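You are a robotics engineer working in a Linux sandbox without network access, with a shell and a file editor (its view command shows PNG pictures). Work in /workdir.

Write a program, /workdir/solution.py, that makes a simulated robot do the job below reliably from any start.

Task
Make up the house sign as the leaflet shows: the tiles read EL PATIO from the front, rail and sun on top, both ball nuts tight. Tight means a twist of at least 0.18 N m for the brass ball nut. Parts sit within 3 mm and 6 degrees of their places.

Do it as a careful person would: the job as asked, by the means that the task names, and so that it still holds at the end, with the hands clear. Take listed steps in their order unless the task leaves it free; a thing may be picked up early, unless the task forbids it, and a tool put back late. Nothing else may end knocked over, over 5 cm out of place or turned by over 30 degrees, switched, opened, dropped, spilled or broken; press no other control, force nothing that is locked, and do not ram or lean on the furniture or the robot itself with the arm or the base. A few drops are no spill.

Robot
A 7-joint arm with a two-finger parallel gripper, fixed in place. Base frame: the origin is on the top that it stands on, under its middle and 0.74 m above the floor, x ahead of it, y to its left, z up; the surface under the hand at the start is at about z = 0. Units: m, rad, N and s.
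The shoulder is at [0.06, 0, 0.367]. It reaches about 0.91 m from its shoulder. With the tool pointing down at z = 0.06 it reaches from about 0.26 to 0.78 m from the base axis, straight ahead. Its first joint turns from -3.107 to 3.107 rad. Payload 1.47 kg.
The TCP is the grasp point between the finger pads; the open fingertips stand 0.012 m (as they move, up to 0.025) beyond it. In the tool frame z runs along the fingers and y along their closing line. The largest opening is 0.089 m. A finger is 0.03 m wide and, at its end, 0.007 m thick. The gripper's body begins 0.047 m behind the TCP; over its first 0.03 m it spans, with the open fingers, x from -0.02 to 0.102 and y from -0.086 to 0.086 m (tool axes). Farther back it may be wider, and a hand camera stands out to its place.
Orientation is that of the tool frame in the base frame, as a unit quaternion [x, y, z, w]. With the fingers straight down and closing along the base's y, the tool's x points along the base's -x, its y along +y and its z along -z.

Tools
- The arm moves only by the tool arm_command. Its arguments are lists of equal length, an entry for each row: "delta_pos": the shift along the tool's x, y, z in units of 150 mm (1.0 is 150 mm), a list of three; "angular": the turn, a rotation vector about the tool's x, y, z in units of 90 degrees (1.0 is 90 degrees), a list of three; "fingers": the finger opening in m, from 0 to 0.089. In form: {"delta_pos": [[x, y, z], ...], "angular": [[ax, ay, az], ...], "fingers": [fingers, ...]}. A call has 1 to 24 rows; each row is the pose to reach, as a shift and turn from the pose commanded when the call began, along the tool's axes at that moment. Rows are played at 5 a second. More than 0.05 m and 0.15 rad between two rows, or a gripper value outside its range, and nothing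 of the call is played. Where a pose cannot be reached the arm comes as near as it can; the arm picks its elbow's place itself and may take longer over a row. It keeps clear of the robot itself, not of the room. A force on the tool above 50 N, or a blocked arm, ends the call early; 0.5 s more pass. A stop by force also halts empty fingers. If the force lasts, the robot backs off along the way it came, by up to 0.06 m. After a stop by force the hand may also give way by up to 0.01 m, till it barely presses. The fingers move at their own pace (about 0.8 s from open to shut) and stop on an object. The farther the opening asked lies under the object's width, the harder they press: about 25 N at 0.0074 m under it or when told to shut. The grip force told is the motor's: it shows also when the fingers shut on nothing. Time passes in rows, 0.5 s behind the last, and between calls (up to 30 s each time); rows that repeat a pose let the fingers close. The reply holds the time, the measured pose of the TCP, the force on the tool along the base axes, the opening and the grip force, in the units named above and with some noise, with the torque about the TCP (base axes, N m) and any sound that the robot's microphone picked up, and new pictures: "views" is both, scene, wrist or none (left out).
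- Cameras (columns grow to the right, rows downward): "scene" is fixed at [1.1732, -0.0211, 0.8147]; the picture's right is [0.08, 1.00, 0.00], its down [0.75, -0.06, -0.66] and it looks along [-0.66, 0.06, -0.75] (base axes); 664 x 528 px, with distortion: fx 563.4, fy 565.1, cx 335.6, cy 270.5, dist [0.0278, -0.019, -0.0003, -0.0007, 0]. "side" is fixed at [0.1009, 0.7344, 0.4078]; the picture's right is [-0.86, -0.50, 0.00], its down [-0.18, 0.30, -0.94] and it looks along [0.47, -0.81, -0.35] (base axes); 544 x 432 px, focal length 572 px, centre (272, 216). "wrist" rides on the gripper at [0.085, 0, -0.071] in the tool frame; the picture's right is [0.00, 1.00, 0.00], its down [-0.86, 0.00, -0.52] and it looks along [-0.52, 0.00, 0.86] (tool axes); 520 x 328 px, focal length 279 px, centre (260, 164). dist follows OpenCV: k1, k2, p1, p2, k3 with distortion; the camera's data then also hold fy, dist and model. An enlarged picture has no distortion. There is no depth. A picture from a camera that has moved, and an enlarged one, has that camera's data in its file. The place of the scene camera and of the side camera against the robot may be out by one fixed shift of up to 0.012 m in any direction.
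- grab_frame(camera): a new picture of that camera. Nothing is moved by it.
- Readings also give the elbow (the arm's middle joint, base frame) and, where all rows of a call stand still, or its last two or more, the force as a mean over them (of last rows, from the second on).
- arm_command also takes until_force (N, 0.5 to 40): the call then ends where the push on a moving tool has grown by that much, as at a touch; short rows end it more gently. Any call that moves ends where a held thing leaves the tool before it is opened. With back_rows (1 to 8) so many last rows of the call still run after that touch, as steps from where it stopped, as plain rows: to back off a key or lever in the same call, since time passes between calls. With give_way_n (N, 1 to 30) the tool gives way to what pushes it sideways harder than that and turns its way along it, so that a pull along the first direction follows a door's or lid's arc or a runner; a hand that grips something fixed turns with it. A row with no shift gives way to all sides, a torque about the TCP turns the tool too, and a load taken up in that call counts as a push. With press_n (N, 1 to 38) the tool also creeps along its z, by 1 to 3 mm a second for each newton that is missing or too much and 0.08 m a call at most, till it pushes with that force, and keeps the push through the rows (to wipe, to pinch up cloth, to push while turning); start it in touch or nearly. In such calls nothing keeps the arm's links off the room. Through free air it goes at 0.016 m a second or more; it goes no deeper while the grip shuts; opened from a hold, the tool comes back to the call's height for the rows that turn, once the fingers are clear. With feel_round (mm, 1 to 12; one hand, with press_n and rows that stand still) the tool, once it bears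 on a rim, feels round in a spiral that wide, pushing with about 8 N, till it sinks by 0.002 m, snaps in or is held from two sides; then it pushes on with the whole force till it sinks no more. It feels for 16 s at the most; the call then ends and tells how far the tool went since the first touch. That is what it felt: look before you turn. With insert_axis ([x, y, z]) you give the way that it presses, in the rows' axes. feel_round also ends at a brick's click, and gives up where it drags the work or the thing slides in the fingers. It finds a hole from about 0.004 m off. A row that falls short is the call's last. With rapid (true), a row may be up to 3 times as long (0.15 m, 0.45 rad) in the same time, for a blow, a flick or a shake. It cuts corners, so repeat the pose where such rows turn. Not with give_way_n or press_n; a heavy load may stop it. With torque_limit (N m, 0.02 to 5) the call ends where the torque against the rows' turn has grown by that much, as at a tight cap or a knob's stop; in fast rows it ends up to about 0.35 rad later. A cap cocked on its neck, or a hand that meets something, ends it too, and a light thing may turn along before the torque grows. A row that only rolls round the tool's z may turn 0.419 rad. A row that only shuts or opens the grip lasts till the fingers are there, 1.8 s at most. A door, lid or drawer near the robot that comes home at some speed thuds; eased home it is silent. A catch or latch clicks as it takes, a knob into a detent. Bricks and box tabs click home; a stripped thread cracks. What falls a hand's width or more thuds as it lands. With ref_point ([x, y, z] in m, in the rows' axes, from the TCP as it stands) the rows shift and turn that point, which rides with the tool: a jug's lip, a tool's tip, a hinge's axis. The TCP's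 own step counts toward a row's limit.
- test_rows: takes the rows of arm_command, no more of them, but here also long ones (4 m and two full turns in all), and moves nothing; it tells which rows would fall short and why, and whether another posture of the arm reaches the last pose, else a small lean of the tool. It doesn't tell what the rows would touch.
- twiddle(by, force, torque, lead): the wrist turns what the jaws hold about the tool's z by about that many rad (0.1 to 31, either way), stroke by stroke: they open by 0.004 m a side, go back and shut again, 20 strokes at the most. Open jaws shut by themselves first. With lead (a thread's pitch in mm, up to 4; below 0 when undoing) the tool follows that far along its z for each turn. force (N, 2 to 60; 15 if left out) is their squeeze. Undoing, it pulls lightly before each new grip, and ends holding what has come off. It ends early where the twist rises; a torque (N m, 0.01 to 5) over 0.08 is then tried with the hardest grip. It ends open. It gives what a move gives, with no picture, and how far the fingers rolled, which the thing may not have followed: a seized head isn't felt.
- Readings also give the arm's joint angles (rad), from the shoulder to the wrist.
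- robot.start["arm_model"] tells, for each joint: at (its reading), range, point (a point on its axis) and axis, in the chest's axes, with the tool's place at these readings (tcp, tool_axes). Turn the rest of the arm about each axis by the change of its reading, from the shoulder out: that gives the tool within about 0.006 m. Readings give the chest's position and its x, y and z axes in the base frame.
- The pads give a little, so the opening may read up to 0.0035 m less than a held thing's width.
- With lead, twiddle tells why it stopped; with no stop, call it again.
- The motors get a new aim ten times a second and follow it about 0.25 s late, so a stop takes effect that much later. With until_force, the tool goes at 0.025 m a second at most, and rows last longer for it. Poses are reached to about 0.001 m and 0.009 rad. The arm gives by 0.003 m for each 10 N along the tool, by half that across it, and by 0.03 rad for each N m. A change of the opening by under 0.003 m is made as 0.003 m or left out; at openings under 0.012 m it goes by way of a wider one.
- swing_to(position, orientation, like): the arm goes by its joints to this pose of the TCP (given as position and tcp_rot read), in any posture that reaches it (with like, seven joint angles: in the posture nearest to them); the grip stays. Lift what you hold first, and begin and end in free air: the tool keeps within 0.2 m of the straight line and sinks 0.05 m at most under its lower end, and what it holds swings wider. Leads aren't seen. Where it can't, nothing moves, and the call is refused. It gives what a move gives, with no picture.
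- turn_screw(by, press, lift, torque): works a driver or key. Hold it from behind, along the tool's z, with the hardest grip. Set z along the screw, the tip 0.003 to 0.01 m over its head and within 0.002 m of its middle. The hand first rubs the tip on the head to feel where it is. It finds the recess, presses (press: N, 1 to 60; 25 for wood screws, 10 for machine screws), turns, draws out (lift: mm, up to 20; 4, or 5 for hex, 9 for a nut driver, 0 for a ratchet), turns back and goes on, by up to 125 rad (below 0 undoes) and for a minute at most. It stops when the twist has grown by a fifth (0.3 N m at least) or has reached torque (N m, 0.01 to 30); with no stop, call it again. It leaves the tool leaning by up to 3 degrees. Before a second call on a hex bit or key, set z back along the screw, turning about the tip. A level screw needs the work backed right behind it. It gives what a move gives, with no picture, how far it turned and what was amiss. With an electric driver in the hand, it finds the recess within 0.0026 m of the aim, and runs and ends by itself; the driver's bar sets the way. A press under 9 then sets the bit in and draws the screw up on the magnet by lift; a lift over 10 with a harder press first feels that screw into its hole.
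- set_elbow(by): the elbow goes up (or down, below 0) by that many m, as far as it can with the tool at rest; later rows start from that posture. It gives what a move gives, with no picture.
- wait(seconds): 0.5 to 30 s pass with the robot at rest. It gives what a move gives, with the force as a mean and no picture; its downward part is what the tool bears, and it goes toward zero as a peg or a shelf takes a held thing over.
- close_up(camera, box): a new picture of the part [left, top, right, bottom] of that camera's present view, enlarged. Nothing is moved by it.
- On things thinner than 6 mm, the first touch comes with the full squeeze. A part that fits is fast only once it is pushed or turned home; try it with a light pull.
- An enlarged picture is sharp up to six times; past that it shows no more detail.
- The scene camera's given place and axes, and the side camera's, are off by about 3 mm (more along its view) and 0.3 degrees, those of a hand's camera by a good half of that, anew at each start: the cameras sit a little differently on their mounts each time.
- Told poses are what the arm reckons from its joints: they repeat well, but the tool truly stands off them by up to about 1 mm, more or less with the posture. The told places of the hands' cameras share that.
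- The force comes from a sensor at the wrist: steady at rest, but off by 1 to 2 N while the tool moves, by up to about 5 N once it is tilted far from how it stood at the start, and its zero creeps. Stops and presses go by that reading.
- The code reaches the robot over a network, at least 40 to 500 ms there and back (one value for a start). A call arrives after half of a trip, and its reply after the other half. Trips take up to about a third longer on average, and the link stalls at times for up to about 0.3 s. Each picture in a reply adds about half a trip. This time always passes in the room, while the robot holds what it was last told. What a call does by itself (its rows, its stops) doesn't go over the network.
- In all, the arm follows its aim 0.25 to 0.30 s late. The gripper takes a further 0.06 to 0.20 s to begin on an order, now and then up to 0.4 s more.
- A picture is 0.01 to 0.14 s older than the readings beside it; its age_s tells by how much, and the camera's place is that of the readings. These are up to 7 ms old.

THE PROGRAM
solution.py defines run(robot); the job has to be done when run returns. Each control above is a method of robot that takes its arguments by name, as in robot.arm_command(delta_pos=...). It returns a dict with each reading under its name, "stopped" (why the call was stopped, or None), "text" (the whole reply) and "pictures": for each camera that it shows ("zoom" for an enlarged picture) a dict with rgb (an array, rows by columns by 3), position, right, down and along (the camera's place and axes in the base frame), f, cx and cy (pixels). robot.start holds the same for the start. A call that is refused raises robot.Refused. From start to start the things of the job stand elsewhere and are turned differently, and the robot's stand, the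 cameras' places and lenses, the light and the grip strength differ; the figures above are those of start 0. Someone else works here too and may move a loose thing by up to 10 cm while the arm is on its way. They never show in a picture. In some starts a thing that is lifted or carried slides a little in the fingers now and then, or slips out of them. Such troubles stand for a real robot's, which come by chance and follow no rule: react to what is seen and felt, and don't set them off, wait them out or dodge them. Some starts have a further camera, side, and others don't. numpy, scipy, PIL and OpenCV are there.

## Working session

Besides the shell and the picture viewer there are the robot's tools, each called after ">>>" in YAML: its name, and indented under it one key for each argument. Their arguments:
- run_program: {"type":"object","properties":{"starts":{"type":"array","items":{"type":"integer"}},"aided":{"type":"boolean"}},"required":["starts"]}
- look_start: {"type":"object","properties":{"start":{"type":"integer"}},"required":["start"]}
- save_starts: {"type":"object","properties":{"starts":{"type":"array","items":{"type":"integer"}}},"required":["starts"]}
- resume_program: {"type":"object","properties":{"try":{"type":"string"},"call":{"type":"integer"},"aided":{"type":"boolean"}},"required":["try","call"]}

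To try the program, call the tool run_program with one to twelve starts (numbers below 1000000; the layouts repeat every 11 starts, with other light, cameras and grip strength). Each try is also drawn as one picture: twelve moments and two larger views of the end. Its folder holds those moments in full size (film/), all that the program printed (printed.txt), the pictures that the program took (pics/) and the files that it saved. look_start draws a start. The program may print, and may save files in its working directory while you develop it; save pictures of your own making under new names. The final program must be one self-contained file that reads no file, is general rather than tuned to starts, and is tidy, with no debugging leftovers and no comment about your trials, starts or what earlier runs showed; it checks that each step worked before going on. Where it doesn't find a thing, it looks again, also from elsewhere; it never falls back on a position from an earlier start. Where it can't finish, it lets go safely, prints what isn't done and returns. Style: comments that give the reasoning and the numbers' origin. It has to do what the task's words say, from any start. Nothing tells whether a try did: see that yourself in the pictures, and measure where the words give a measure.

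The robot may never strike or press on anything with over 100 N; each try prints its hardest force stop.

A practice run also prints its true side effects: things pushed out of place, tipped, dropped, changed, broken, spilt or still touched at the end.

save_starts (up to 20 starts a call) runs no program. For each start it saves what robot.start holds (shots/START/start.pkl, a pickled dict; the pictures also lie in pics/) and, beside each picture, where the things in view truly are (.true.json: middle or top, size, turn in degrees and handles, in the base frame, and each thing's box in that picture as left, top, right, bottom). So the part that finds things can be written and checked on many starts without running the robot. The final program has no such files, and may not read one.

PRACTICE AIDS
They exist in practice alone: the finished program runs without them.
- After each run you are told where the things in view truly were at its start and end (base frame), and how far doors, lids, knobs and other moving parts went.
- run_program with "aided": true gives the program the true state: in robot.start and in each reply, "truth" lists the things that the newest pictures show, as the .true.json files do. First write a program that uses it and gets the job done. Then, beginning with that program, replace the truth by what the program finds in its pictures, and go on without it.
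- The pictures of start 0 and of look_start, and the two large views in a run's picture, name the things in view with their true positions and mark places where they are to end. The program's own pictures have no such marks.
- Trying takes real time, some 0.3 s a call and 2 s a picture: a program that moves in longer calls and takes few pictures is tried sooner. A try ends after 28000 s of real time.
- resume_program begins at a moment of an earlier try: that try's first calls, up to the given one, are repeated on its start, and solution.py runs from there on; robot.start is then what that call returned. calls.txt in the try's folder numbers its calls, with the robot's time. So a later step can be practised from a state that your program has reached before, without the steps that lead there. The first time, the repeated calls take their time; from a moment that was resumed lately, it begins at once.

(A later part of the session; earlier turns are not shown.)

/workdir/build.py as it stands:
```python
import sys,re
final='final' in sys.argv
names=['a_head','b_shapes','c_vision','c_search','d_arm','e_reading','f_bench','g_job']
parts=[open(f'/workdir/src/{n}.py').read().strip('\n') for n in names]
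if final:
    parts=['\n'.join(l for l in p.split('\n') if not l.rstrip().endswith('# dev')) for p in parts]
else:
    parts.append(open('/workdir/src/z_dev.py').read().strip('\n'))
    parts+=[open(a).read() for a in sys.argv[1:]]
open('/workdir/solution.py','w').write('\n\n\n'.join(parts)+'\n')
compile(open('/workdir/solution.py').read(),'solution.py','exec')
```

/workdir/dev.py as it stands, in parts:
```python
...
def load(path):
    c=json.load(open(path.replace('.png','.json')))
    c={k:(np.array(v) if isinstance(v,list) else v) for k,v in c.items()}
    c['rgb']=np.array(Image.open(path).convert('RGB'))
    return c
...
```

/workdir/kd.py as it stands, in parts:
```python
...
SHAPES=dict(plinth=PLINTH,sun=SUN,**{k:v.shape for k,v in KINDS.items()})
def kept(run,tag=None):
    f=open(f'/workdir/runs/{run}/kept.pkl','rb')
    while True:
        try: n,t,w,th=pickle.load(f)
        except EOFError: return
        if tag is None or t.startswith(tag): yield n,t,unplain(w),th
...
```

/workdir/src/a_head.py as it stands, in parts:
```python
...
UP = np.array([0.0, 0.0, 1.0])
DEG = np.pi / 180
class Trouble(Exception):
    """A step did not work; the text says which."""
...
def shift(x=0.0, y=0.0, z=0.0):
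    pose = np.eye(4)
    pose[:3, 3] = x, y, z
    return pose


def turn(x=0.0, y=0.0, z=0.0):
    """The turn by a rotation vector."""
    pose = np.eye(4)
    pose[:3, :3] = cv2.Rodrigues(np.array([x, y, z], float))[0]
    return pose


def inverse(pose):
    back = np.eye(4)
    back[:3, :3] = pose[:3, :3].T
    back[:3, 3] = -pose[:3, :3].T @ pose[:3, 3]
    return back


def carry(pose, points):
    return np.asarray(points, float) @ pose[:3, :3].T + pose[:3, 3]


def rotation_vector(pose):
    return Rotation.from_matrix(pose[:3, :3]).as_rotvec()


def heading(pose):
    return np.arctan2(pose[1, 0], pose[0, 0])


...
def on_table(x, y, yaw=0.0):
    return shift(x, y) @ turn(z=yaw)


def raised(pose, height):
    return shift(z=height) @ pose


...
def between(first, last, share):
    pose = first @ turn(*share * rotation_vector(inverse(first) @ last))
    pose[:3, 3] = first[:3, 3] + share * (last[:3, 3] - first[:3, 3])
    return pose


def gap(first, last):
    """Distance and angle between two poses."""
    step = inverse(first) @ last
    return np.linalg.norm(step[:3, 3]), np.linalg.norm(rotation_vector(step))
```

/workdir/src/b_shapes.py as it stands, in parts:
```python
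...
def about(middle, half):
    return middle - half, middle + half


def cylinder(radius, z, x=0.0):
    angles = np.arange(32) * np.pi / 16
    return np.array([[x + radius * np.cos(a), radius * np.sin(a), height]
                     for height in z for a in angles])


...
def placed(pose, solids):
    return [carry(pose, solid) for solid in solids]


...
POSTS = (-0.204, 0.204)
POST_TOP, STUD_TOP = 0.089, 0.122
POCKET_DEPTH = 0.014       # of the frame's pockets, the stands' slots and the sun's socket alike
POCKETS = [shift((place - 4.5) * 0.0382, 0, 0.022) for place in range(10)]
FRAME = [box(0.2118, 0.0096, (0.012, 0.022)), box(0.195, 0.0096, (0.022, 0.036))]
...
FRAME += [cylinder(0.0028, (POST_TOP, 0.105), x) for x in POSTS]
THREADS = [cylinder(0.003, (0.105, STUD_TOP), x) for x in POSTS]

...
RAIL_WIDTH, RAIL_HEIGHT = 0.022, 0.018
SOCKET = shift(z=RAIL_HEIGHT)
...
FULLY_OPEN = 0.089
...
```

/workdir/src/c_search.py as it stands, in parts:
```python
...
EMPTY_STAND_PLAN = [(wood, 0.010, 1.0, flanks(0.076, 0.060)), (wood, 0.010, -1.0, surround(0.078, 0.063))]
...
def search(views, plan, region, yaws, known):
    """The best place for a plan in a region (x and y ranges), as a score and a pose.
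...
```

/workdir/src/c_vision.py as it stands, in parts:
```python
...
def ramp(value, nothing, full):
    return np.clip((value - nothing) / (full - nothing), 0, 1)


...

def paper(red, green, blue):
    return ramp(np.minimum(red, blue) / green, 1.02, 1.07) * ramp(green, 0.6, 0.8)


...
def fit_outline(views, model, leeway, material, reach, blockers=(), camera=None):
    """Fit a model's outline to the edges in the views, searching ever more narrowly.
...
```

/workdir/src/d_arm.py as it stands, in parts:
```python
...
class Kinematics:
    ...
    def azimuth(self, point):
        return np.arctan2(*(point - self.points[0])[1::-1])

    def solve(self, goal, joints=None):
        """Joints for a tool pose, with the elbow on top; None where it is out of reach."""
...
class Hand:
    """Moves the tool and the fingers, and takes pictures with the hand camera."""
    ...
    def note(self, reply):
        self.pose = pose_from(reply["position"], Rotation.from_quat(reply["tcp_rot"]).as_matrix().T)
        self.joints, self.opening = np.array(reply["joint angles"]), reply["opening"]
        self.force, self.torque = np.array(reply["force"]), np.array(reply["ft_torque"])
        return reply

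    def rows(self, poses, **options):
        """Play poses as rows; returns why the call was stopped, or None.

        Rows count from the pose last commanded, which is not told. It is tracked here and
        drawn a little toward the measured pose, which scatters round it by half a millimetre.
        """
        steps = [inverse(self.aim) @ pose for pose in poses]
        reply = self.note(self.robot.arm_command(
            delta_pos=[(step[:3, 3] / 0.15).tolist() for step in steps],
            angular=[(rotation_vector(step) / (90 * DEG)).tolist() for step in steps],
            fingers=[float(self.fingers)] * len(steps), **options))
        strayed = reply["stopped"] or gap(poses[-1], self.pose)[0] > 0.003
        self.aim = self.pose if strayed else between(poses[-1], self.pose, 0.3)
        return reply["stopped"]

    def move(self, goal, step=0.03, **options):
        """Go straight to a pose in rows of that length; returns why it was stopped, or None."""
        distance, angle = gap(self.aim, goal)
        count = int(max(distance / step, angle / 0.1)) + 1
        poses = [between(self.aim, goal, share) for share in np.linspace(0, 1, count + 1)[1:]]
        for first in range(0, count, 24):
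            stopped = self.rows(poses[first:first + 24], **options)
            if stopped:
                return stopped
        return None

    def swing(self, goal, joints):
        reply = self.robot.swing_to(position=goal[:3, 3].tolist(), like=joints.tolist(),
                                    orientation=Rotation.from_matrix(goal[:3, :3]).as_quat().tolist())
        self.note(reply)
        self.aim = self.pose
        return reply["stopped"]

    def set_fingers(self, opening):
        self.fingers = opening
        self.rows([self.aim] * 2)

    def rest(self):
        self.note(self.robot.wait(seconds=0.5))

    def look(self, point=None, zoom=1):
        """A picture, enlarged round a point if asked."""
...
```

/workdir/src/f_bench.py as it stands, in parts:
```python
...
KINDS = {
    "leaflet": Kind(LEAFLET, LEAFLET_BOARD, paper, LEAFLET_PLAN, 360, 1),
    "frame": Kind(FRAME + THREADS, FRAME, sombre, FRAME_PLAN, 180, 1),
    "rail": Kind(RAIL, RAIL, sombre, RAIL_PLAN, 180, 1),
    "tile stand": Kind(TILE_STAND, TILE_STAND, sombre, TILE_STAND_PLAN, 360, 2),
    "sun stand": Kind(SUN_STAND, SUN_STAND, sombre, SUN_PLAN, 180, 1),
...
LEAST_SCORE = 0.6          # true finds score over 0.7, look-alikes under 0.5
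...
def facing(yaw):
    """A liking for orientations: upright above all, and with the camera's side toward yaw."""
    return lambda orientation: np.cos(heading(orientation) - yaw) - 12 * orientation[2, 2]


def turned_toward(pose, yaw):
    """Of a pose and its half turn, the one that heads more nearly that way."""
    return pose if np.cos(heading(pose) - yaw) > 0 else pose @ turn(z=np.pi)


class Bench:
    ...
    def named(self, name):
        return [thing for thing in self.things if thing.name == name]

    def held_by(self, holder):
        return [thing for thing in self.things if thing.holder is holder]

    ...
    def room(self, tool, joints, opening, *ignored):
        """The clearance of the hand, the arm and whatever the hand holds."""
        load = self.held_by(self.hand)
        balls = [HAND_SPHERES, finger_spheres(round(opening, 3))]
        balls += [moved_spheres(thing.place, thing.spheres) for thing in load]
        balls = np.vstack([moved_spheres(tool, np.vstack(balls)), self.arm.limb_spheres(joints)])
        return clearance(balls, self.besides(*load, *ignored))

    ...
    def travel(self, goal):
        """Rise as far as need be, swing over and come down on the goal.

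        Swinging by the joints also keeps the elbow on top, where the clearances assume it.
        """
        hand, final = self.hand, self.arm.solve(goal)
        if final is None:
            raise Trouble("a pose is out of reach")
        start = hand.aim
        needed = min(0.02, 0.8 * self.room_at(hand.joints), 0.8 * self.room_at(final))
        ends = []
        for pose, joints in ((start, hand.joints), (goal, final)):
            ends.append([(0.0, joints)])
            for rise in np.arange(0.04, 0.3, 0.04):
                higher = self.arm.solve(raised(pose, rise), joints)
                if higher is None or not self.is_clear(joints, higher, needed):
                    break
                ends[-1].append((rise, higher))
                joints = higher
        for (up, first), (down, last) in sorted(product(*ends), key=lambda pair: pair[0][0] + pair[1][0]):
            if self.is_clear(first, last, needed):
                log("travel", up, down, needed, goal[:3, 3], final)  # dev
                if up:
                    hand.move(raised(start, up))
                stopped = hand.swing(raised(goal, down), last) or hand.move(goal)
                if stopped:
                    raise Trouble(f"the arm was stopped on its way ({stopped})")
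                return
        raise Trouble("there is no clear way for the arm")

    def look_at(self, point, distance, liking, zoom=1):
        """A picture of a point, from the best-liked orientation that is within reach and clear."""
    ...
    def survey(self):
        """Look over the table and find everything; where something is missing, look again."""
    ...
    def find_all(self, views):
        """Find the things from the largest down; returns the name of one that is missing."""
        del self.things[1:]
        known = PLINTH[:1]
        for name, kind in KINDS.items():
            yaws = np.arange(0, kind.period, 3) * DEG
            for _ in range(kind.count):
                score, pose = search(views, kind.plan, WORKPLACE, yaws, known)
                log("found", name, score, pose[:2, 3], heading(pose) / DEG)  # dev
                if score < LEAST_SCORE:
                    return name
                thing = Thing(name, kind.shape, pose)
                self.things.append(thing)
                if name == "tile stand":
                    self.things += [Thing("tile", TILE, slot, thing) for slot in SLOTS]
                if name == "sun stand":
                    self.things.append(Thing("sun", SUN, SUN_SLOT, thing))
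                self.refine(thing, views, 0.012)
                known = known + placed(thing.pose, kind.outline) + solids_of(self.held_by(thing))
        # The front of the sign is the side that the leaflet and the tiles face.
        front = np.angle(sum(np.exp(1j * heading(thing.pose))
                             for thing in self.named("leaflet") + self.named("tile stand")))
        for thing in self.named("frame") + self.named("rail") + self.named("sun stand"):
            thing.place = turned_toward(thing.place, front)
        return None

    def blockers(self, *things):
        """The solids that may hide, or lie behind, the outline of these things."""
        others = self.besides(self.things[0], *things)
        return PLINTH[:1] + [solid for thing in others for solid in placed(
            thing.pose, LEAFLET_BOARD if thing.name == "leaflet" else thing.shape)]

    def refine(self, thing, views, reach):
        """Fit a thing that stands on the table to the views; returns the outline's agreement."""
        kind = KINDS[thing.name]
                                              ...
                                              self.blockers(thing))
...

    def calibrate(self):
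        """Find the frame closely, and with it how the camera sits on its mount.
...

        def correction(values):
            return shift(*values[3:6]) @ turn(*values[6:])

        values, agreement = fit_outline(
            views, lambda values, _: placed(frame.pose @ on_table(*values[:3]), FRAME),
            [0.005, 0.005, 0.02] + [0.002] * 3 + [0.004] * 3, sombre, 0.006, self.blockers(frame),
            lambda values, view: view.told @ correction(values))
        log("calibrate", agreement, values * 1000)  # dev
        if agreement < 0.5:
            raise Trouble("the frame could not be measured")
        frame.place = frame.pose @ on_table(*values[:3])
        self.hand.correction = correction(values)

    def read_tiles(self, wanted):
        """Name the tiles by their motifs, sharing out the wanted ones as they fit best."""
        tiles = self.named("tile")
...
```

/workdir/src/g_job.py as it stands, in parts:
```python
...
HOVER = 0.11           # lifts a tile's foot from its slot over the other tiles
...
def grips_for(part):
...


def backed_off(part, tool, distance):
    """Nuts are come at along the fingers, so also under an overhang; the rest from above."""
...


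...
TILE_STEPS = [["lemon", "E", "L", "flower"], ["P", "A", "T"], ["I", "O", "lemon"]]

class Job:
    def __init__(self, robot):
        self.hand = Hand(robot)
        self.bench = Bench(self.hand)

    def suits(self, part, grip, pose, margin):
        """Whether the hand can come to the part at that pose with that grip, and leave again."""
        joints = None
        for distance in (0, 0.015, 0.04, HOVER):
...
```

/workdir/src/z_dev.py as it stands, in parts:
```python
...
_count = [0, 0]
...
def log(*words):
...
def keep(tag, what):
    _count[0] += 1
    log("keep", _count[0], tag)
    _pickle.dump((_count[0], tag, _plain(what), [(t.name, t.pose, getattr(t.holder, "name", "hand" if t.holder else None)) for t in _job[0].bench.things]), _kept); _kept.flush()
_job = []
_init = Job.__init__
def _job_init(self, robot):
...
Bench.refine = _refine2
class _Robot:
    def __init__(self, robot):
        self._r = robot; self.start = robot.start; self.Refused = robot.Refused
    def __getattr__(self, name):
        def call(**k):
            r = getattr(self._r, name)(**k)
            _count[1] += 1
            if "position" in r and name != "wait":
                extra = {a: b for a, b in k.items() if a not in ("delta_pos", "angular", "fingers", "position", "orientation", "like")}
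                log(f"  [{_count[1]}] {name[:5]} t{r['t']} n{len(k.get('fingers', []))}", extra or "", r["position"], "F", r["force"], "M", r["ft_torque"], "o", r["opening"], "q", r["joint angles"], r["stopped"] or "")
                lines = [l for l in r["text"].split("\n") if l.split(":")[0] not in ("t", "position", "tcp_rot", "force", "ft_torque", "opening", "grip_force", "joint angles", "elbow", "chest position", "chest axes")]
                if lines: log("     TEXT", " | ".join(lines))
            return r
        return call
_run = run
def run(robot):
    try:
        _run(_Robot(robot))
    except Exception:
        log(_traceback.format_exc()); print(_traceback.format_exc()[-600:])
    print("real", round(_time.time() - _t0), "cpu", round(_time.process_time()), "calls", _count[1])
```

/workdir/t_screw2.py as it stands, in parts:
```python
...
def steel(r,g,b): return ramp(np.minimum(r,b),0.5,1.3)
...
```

```bash
cd /workdir && python3 - <<'E'
import re
def sub(f,a,b):
    s=open(f).read(); assert a in s,(f,a); open(f,'w').write(s.replace(a,b))
sub('src/b_shapes.py','THREADS = [','SCREW_HEADS = [cylinder(0.004, (0.0125, 0.013), x) + [0, y, 0] for x in (-0.150, 0.150) for y in (-0.032, 0.032)]\nTHREADS = [')
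sub('src/c_vision.py','def paper(','''def steel(red, green, blue):
    return ramp(np.minimum(red, blue), 0.5, 1.3)


def paper(''')
sub('src/f_bench.py','''        def correction(values):
            return shift(*values[3:6]) @ turn(*values[6:])

        values, agreement = fit_outline(
            views, lambda values, _: placed(frame.pose @ on_table(*values[:3]), FRAME),
            [0.005, 0.005, 0.02] + [0.002] * 3 + [0.004] * 3, sombre, 0.006, self.blockers(frame),
            lambda values, view: view.told @ correction(values))
        log("calibrate", agreement, values * 1000)  # dev
        if agreement < 0.5:
            raise Trouble("the frame could not be measured")
        frame.place = frame.pose @ on_table(*values[:3])
        self.hand.correction = correction(values)
''','''        def correction(values):
            return shift(*values[3:6]) @ turn(*values[6:])

        # The outline brings the model near; the bright screw heads then give the sharper fix.
        for shape, material in ((FRAME, sombre), (SCREW_HEADS, steel)):
            values, agreement = fit_outline(
                views, lambda values, _: placed(frame.pose @ on_table(*values[:3]), shape),
                [0.005, 0.005, 0.02] + [0.002] * 3 + [0.004] * 3, material, 0.006, self.blockers(frame),
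                lambda values, view: view.told @ correction(values))
            log("calibrate", agreement, values * 1000)  # dev
            if agreement < 0.5:
                raise Trouble("the frame could not be measured")
            frame.place = frame.pose @ on_table(*values[:3])
        self.hand.correction = correction(values)
''')
sub('src/f_bench.py','self.refine(thing, views, 0.012)','self.refine(thing, views, 0.06 if name == "leaflet" else 0.012)')
sub('src/f_bench.py','''                if up:
                    hand.move(raised(start, up))
                stopped = hand.swing(raised(goal, down), last) or hand.move(goal)
''','''                stopped = hand.move(raised(start, up)) or hand.swing(raised(goal, down), last) or hand.move(goal)
''')
sub('src/f_bench.py','''    def blockers(self''','''    def find_again(self, thing):
        """Find a thing that has been moved, looking from one side after another."""
        kind, point, views = KINDS[thing.name], thing.position, []
        plan = EMPTY_STAND_PLAN if thing.name == "tile stand" else kind.plan
        region = [about(middle, 0.14) for middle in point[:2]]
        for angle in (0, 70, -70):
            views.append(self.look_at(point, 0.40, facing(self.arm.azimuth(point) + angle * DEG)))
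            score, pose = search(views, plan, region, np.arange(0, min(kind.period, 180), 3) * DEG,
                                 self.blockers(thing, *self.held_by(thing)))
            log("again", thing.name, score, pose[:2, 3], heading(pose) / DEG)  # dev
            keep("again " + thing.name, views[-1:])  # dev
            if score > LEAST_SCORE:
                thing.place = turned_toward(pose, heading(thing.pose))
                self.refine(thing, views, 0.012)
                return
        raise Trouble(f"the {thing.name} is gone")

    def blockers(self''')
s=open('src/d_arm.py').read()
a=s.index('        """Play poses as rows;'); b=s.index('    def move(')
s=s[:a]+'''        """Play poses along a line as rows; returns why the call was stopped, or None.

        Rows count from the pose last commanded, which is not told and so is tracked here.
        After a touch it lies on the line, as far on as the tool got.
        """
        steps = [inverse(self.aim) @ pose for pose in poses]
        reply = self.note(self.robot.arm_command(
            delta_pos=[(step[:3, 3] / 0.15).tolist() for step in steps],
            angular=[(rotation_vector(step) / (90 * DEG)).tolist() for step in steps],
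            fingers=[float(self.fingers)] * len(steps), **options))
        line, made = steps[-1][:3, 3], (inverse(self.aim) @ self.pose)[:3, 3]
        share = made @ line / (line @ line + 1e-12) if reply["stopped"] else 1.0
        self.aim = between(self.aim, poses[-1], share)
        if gap(self.aim, self.pose)[0] > 0.003:
            self.aim = self.pose
        return reply["stopped"]

'''+s[b:]
s=s.replace('''        count = int(max(distance / step, angle / 0.1)) + 1
''','''        count = int(np.ceil(max(distance / step, angle / 0.1) - 1e-6))
''').replace('''        self.aim = self.pose
        return reply["stopped"]

    def set_f''','''        self.aim = self.pose if reply["stopped"] else goal
        return reply["stopped"]

    def set_f''')
open('src/d_arm.py','w').write(s)

s=open('src/g_job.py').read()
s=s[:s.index('class Job:')]+'''# Where a part goes: what holds it there, its place on that, and how deep it slides in.
Seat = namedtuple("Seat", "holder place depth")
HALF_TURN = turn(z=np.pi)
NUT_LEAD_IN = 0.008        # so far a nut drops over its stud before the thread takes

# Sideways offsets tried in turn when a part meets the rim: two rings, within a chamfer's width of each other.
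OFFSETS = [(0, 0), (0, 1.5), (0, -1.5), (1.8, 0), (-1.8, 0), (1.8, 1.5), (-1.8, -1.5), (1.8, -1.5), (-1.8, 1.5),
           (0, 3), (0, -3), (3.6, 0), (-3.6, 0)]


class Job:
    def __init__(self, robot):
        self.hand = Hand(robot)
        self.bench = Bench(self.hand)

    def suits(self, part, grip, pose, margin):
        """Whether the hand can come to the part at that pose with that grip, and leave again."""
        joints = None
        for distance, opening, needed in [(0, grip.width, 0.001)] + [
                (distance, grip.opening, margin) for distance in (0, 0.015, 0.04, HOVER)]:
            tool = backed_off(part, pose @ grip.pose, distance)
            joints = self.hand.arm.solve(tool, joints)
            if joints is None or self.bench.room(tool, joints, opening, part) < needed:
                return False
        return True

    def plan(self, part, seats):
        """The best grip that suits the part both where it is and in one of the seats, with that seat."""
        for margin, grip in product((0.004, 0.0012), grips_for(part)):
            if self.suits(part, grip, part.pose, margin):
                for seat in seats:
                    if self.suits(part, grip, seat.holder.pose @ seat.place, margin):
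                        return grip, seat
        return None

    def fetch(self, part, seats):
        hand, bench = self.hand, self.bench
        base = part.holder or part
        for _ in range(5):
            plan = self.plan(part, seats)
            if plan is None:
                raise Trouble(f"there is no way to grip the {part.name}")
            grip, seat = plan
            log("grip", part.name, rotation_vector(grip.pose), grip.pose[:3, 3], grip.width)  # dev
            hand.set_fingers(FULLY_OPEN)
            before = part.pose
            if part.name == "rail":
                view = bench.look_at(part.position, 0.33, facing(heading(part.pose) - np.pi / 2), 1.2)
            else:
                bench.travel(backed_off(part, part.pose @ grip.pose, HOVER))
                view = hand.look(base.position + 0.02 * UP, 1 if base.name == "tile stand" else 2.5)
            if bench.refine(base, [view], 0.008) < 0.35:
                base.place = before @ inverse(part.place) if part.holder else before
                bench.find_again(base)
                continue
            if gap(before, part.pose)[0] > 0.005:
                continue
            tool = part.pose @ grip.pose
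            if part.name == "rail":
                bench.travel(backed_off(part, tool, HOVER))
                keep("rail hover", (hand.look(), part.pose))  # dev
            hand.move(backed_off(part, tool, HOVER))
            hand.set_fingers(grip.opening)
            if not hand.move(tool, 0.01, until_force=6):
                hand.rest()
                slack = inverse(hand.pose) @ tool
                hand.set_fingers(0.0)
                if abs(hand.opening - grip.width) < 0.004:
                    part.seat(hand, shift(slack[0, 3], 0, slack[2, 3]) @ turn(y=rotation_vector(slack)[1])
                              @ inverse(grip.pose))
                    keep("shut " + part.name, (hand.look(carry(hand.pose, [0, 0, 0.03]), 1.5), part.place))  # dev
                    self.check(hand.move(backed_off(part, tool, 0.02), 0.004), grip)
                    self.check(hand.move(backed_off(part, tool, HOVER), 0.02), grip)
                    keep("lift " + part.name, (hand.look(carry(hand.pose, [0, 0, 0.03]), 1.5), part.place))  # dev
                    return plan
                hand.set_fingers(grip.opening)
            hand.move(backed_off(part, tool, HOVER))
        raise Trouble(f"the {part.name} could not be gripped")

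    def check(self, stopped, grip):
        if stopped or abs(self.hand.opening - grip.width) > 0.004:
            raise Trouble(f"lost it {stopped} {self.hand.opening}")

    def lower(self, part, goal, depth):
        """Feel the part down into its seat; returns whether it got there."""
        hand = self.hand
        for x, y in OFFSETS:
            tool = goal @ shift(x / 1000, y / 1000) @ inverse(part.place)
            if (inverse(goal) @ part.pose)[2, 3] < depth + 0.003:
                hand.move(raised(hand.aim, depth + 0.004 - (inverse(goal) @ part.pose)[2, 3]), 0.004)
            hand.move(raised(tool, depth + 0.004), 0.01, until_force=6)
            hand.rest()
            unloaded, heights = hand.force, [np.inf, depth + 0.004]
            while heights[-2] - heights[-1] > 0.0005:
                hand.move(raised(tool, -0.006), 0.0015, until_force=9)
                heights.append((inverse(goal) @ part.pose)[2, 3])
                log("lower", part.name, x, y, (inverse(goal) @ part.pose)[:3, 3] * 1000, hand.force - unloaded)  # dev
                if heights[-1] < 0.0025:
                    return True
                tool = shift(*(hand.force - unloaded)[:2] * 0.00015) @ tool
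        return False

    def put(self, part, grip, seat):
        hand, bench = self.hand, self.bench
        goal = seat.holder.pose @ seat.place
        tool = goal @ inverse(part.place)
        bench.travel(raised(tool, HOVER))
        self.check(None, grip)
        keep("held " + part.name, (hand.look(carry(hand.pose, [0, 0, 0.03]), 1.5), part.place))  # dev
        if part.name.endswith("tile"):      # pass the neighbours on the side that has more room
            aside = max((goal @ shift(x) @ inverse(part.place) for x in (0, -0.004, 0.004)),
                        key=lambda pose: bench.room(raised(pose, 0.04), hand.joints, grip.width))
            hand.move(raised(aside, HOVER))
            hand.move(raised(aside, seat.depth + 0.008), 0.01, until_force=6)
        if not self.lower(part, goal, seat.depth):
            raise Trouble(f"the {part.name} does not go into its place")
        tool = hand.aim
        hand.set_fingers(grip.opening)
        part.seat(seat.holder, seat.place)
        hand.move(backed_off(part, tool, 0.05))
        keep("put " + part.name, (hand.look(), part.pose))  # dev

    def bring(self, part, seats):
        self.put(part, *self.fetch(part, seats))

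    def tighten(self, nut):
        hand, bench = self.hand, self.bench
        grip, _ = self.plan(nut, [Seat(nut.holder, nut.place, 0)])
        tool = nut.pose @ grip.pose
        bench.travel(raised(tool, 0.05))
        hand.move(tool, 0.01, until_force=6)
        tight = 0
        for _ in range(8):
            reply = hand.note(hand.robot.twiddle(by=31.0, lead=1.0, torque=0.25))
            hand.aim = hand.pose
            log("twiddled", (inverse(tool) @ hand.pose)[:3, 3] * 1000)  # dev
            tight += "twist" in (reply["stopped"] or "")
            if tight == 2:
                break
        hand.set_fingers(grip.opening)
        nut.place = shift(nut.place[0, 3], 0, POST_TOP + RAIL_HEIGHT)
        hand.move(raised(hand.aim, 0.06))
        keep("tight", (hand.look(nut.position, 2), nut.pose))  # dev

    def make_sign(self):
        bench = self.bench
        wanted = sum(TILE_STEPS, [])
        bench.survey()
        bench.calibrate()
        bench.read_tiles(wanted)
        (frame,), (rail,), (sun,) = bench.named("frame"), bench.named("rail"), bench.named("sun")
        pockets = iter(POCKETS)
        for step in TILE_STEPS:
            moves = []
            for motif, pocket in zip(step, pockets):
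                tile = min((tile for tile in bench.named(motif + " tile") if tile.holder is not frame),
                           key=lambda tile: gap(tile.pose, frame.pose @ pocket)[0])
                moves.append((tile, [Seat(frame, pocket, POCKET_DEPTH)]))
            # A tile that can only be taken by its edges has to go in before its neighbours.
            for tile, seats in sorted(moves, key=lambda move: -self.plan(*move)[0].width):
                self.bring(tile, seats)
        self.bring(rail, [Seat(frame, shift(z=POST_TOP), STUD_TOP - POST_TOP)])
        for x in POSTS:
            stud = shift(x, 0, STUD_TOP - NUT_LEAD_IN)
            nut = min((nut for nut in bench.named("nut") if nut.holder is None),
                      key=lambda nut: gap(nut.pose, frame.pose @ stud)[0])
            self.bring(nut, [Seat(frame, stud @ turn(z=yaw * DEG), NUT_LEAD_IN) for yaw in range(0, 360, 30)])
            self.tighten(nut)
        self.bring(sun, [Seat(rail, SOCKET, POCKET_DEPTH), Seat(rail, SOCKET @ HALF_TURN, POCKET_DEPTH)])


def run(robot):
    Job(robot).make_sign()
'''
open('src/g_job.py','w').write(s)

s=open('src/z_dev.py').read()
s=s.replace('''for t in _job[0].bench.things]), _kept)''','''for t in _job[0].bench.things], _truth[0]), _kept)''').replace('_job = []','_job = []\n_truth = [None]')
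s=s.replace('''            _count[1] += 1
''','''            _count[1] += 1
            if r.get("truth") is not None:
                tr = r["truth"]; tr = tr["things"] if isinstance(tr, dict) else tr
                _truth[0] = tr
                for t in tr:
                    if "centre" not in t: continue
                    mine = [(np.linalg.norm(_mid(m) - t["centre"]), m) for m in _job[0].bench.things if _same(m.name, t["name"])]
                    if mine:
                        d, m = min(mine, key=lambda p: p[0]); held = m.holder is _job[0].hand
                        if held or d > 0.004 or t.get("tilt", 0) > 2:
                            e = t["centre"] - _mid(m)
                            log("   TRUE", "HELD" if held else "OFF", t["name"], t["centre"], "err", (e @ (_job[0].hand.pose if held else m.pose)[:3, :3] * 1000).round(1), "yaw", t["yaw"], round(heading(m.pose) / DEG), "tilt", t.get("tilt"))
''')
s=s.replace('class _Robot:','''def _mid(m): return carry(m.pose, (m.bounds[0] + m.bounds[1]) / 2)
def _same(mine, true):
    if mine.endswith("tile"): return true.endswith("tile") and (mine == "tile" or true.replace("letter ", "") == mine.lower())
    return {"rail": "top rail", "nut": "brass ball nut", "sun": "sun crest", "tile stand": "tile stand", "leaflet": "house sign leaflet"}.get(mine) == true
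class _Robot:''')
s=s.replace('''        log(_traceback.format_exc()); print(_traceback.format_exc()[-600:])''','''        log(_traceback.format_exc()); print(_traceback.format_exc()[-200:])
        try:
            _Robot(robot).grab_frame(camera="scene"); _Robot(robot).wait(seconds=2); _Robot(robot).grab_frame(camera="wrist")
        except Exception: pass''')
open('src/z_dev.py','w').write(s)
s=open('kd.py').read()
s=s.replace("n,t,w,th=pickle.load(f)","n,t,w,th,*tr=pickle.load(f); TR[0]=tr[0] if tr else None").replace("def kept(","TR=[None]\ndef kept(")
open('kd.py','w').write(s)
E
python3 build.py && echo ok
```

```text
ok
```

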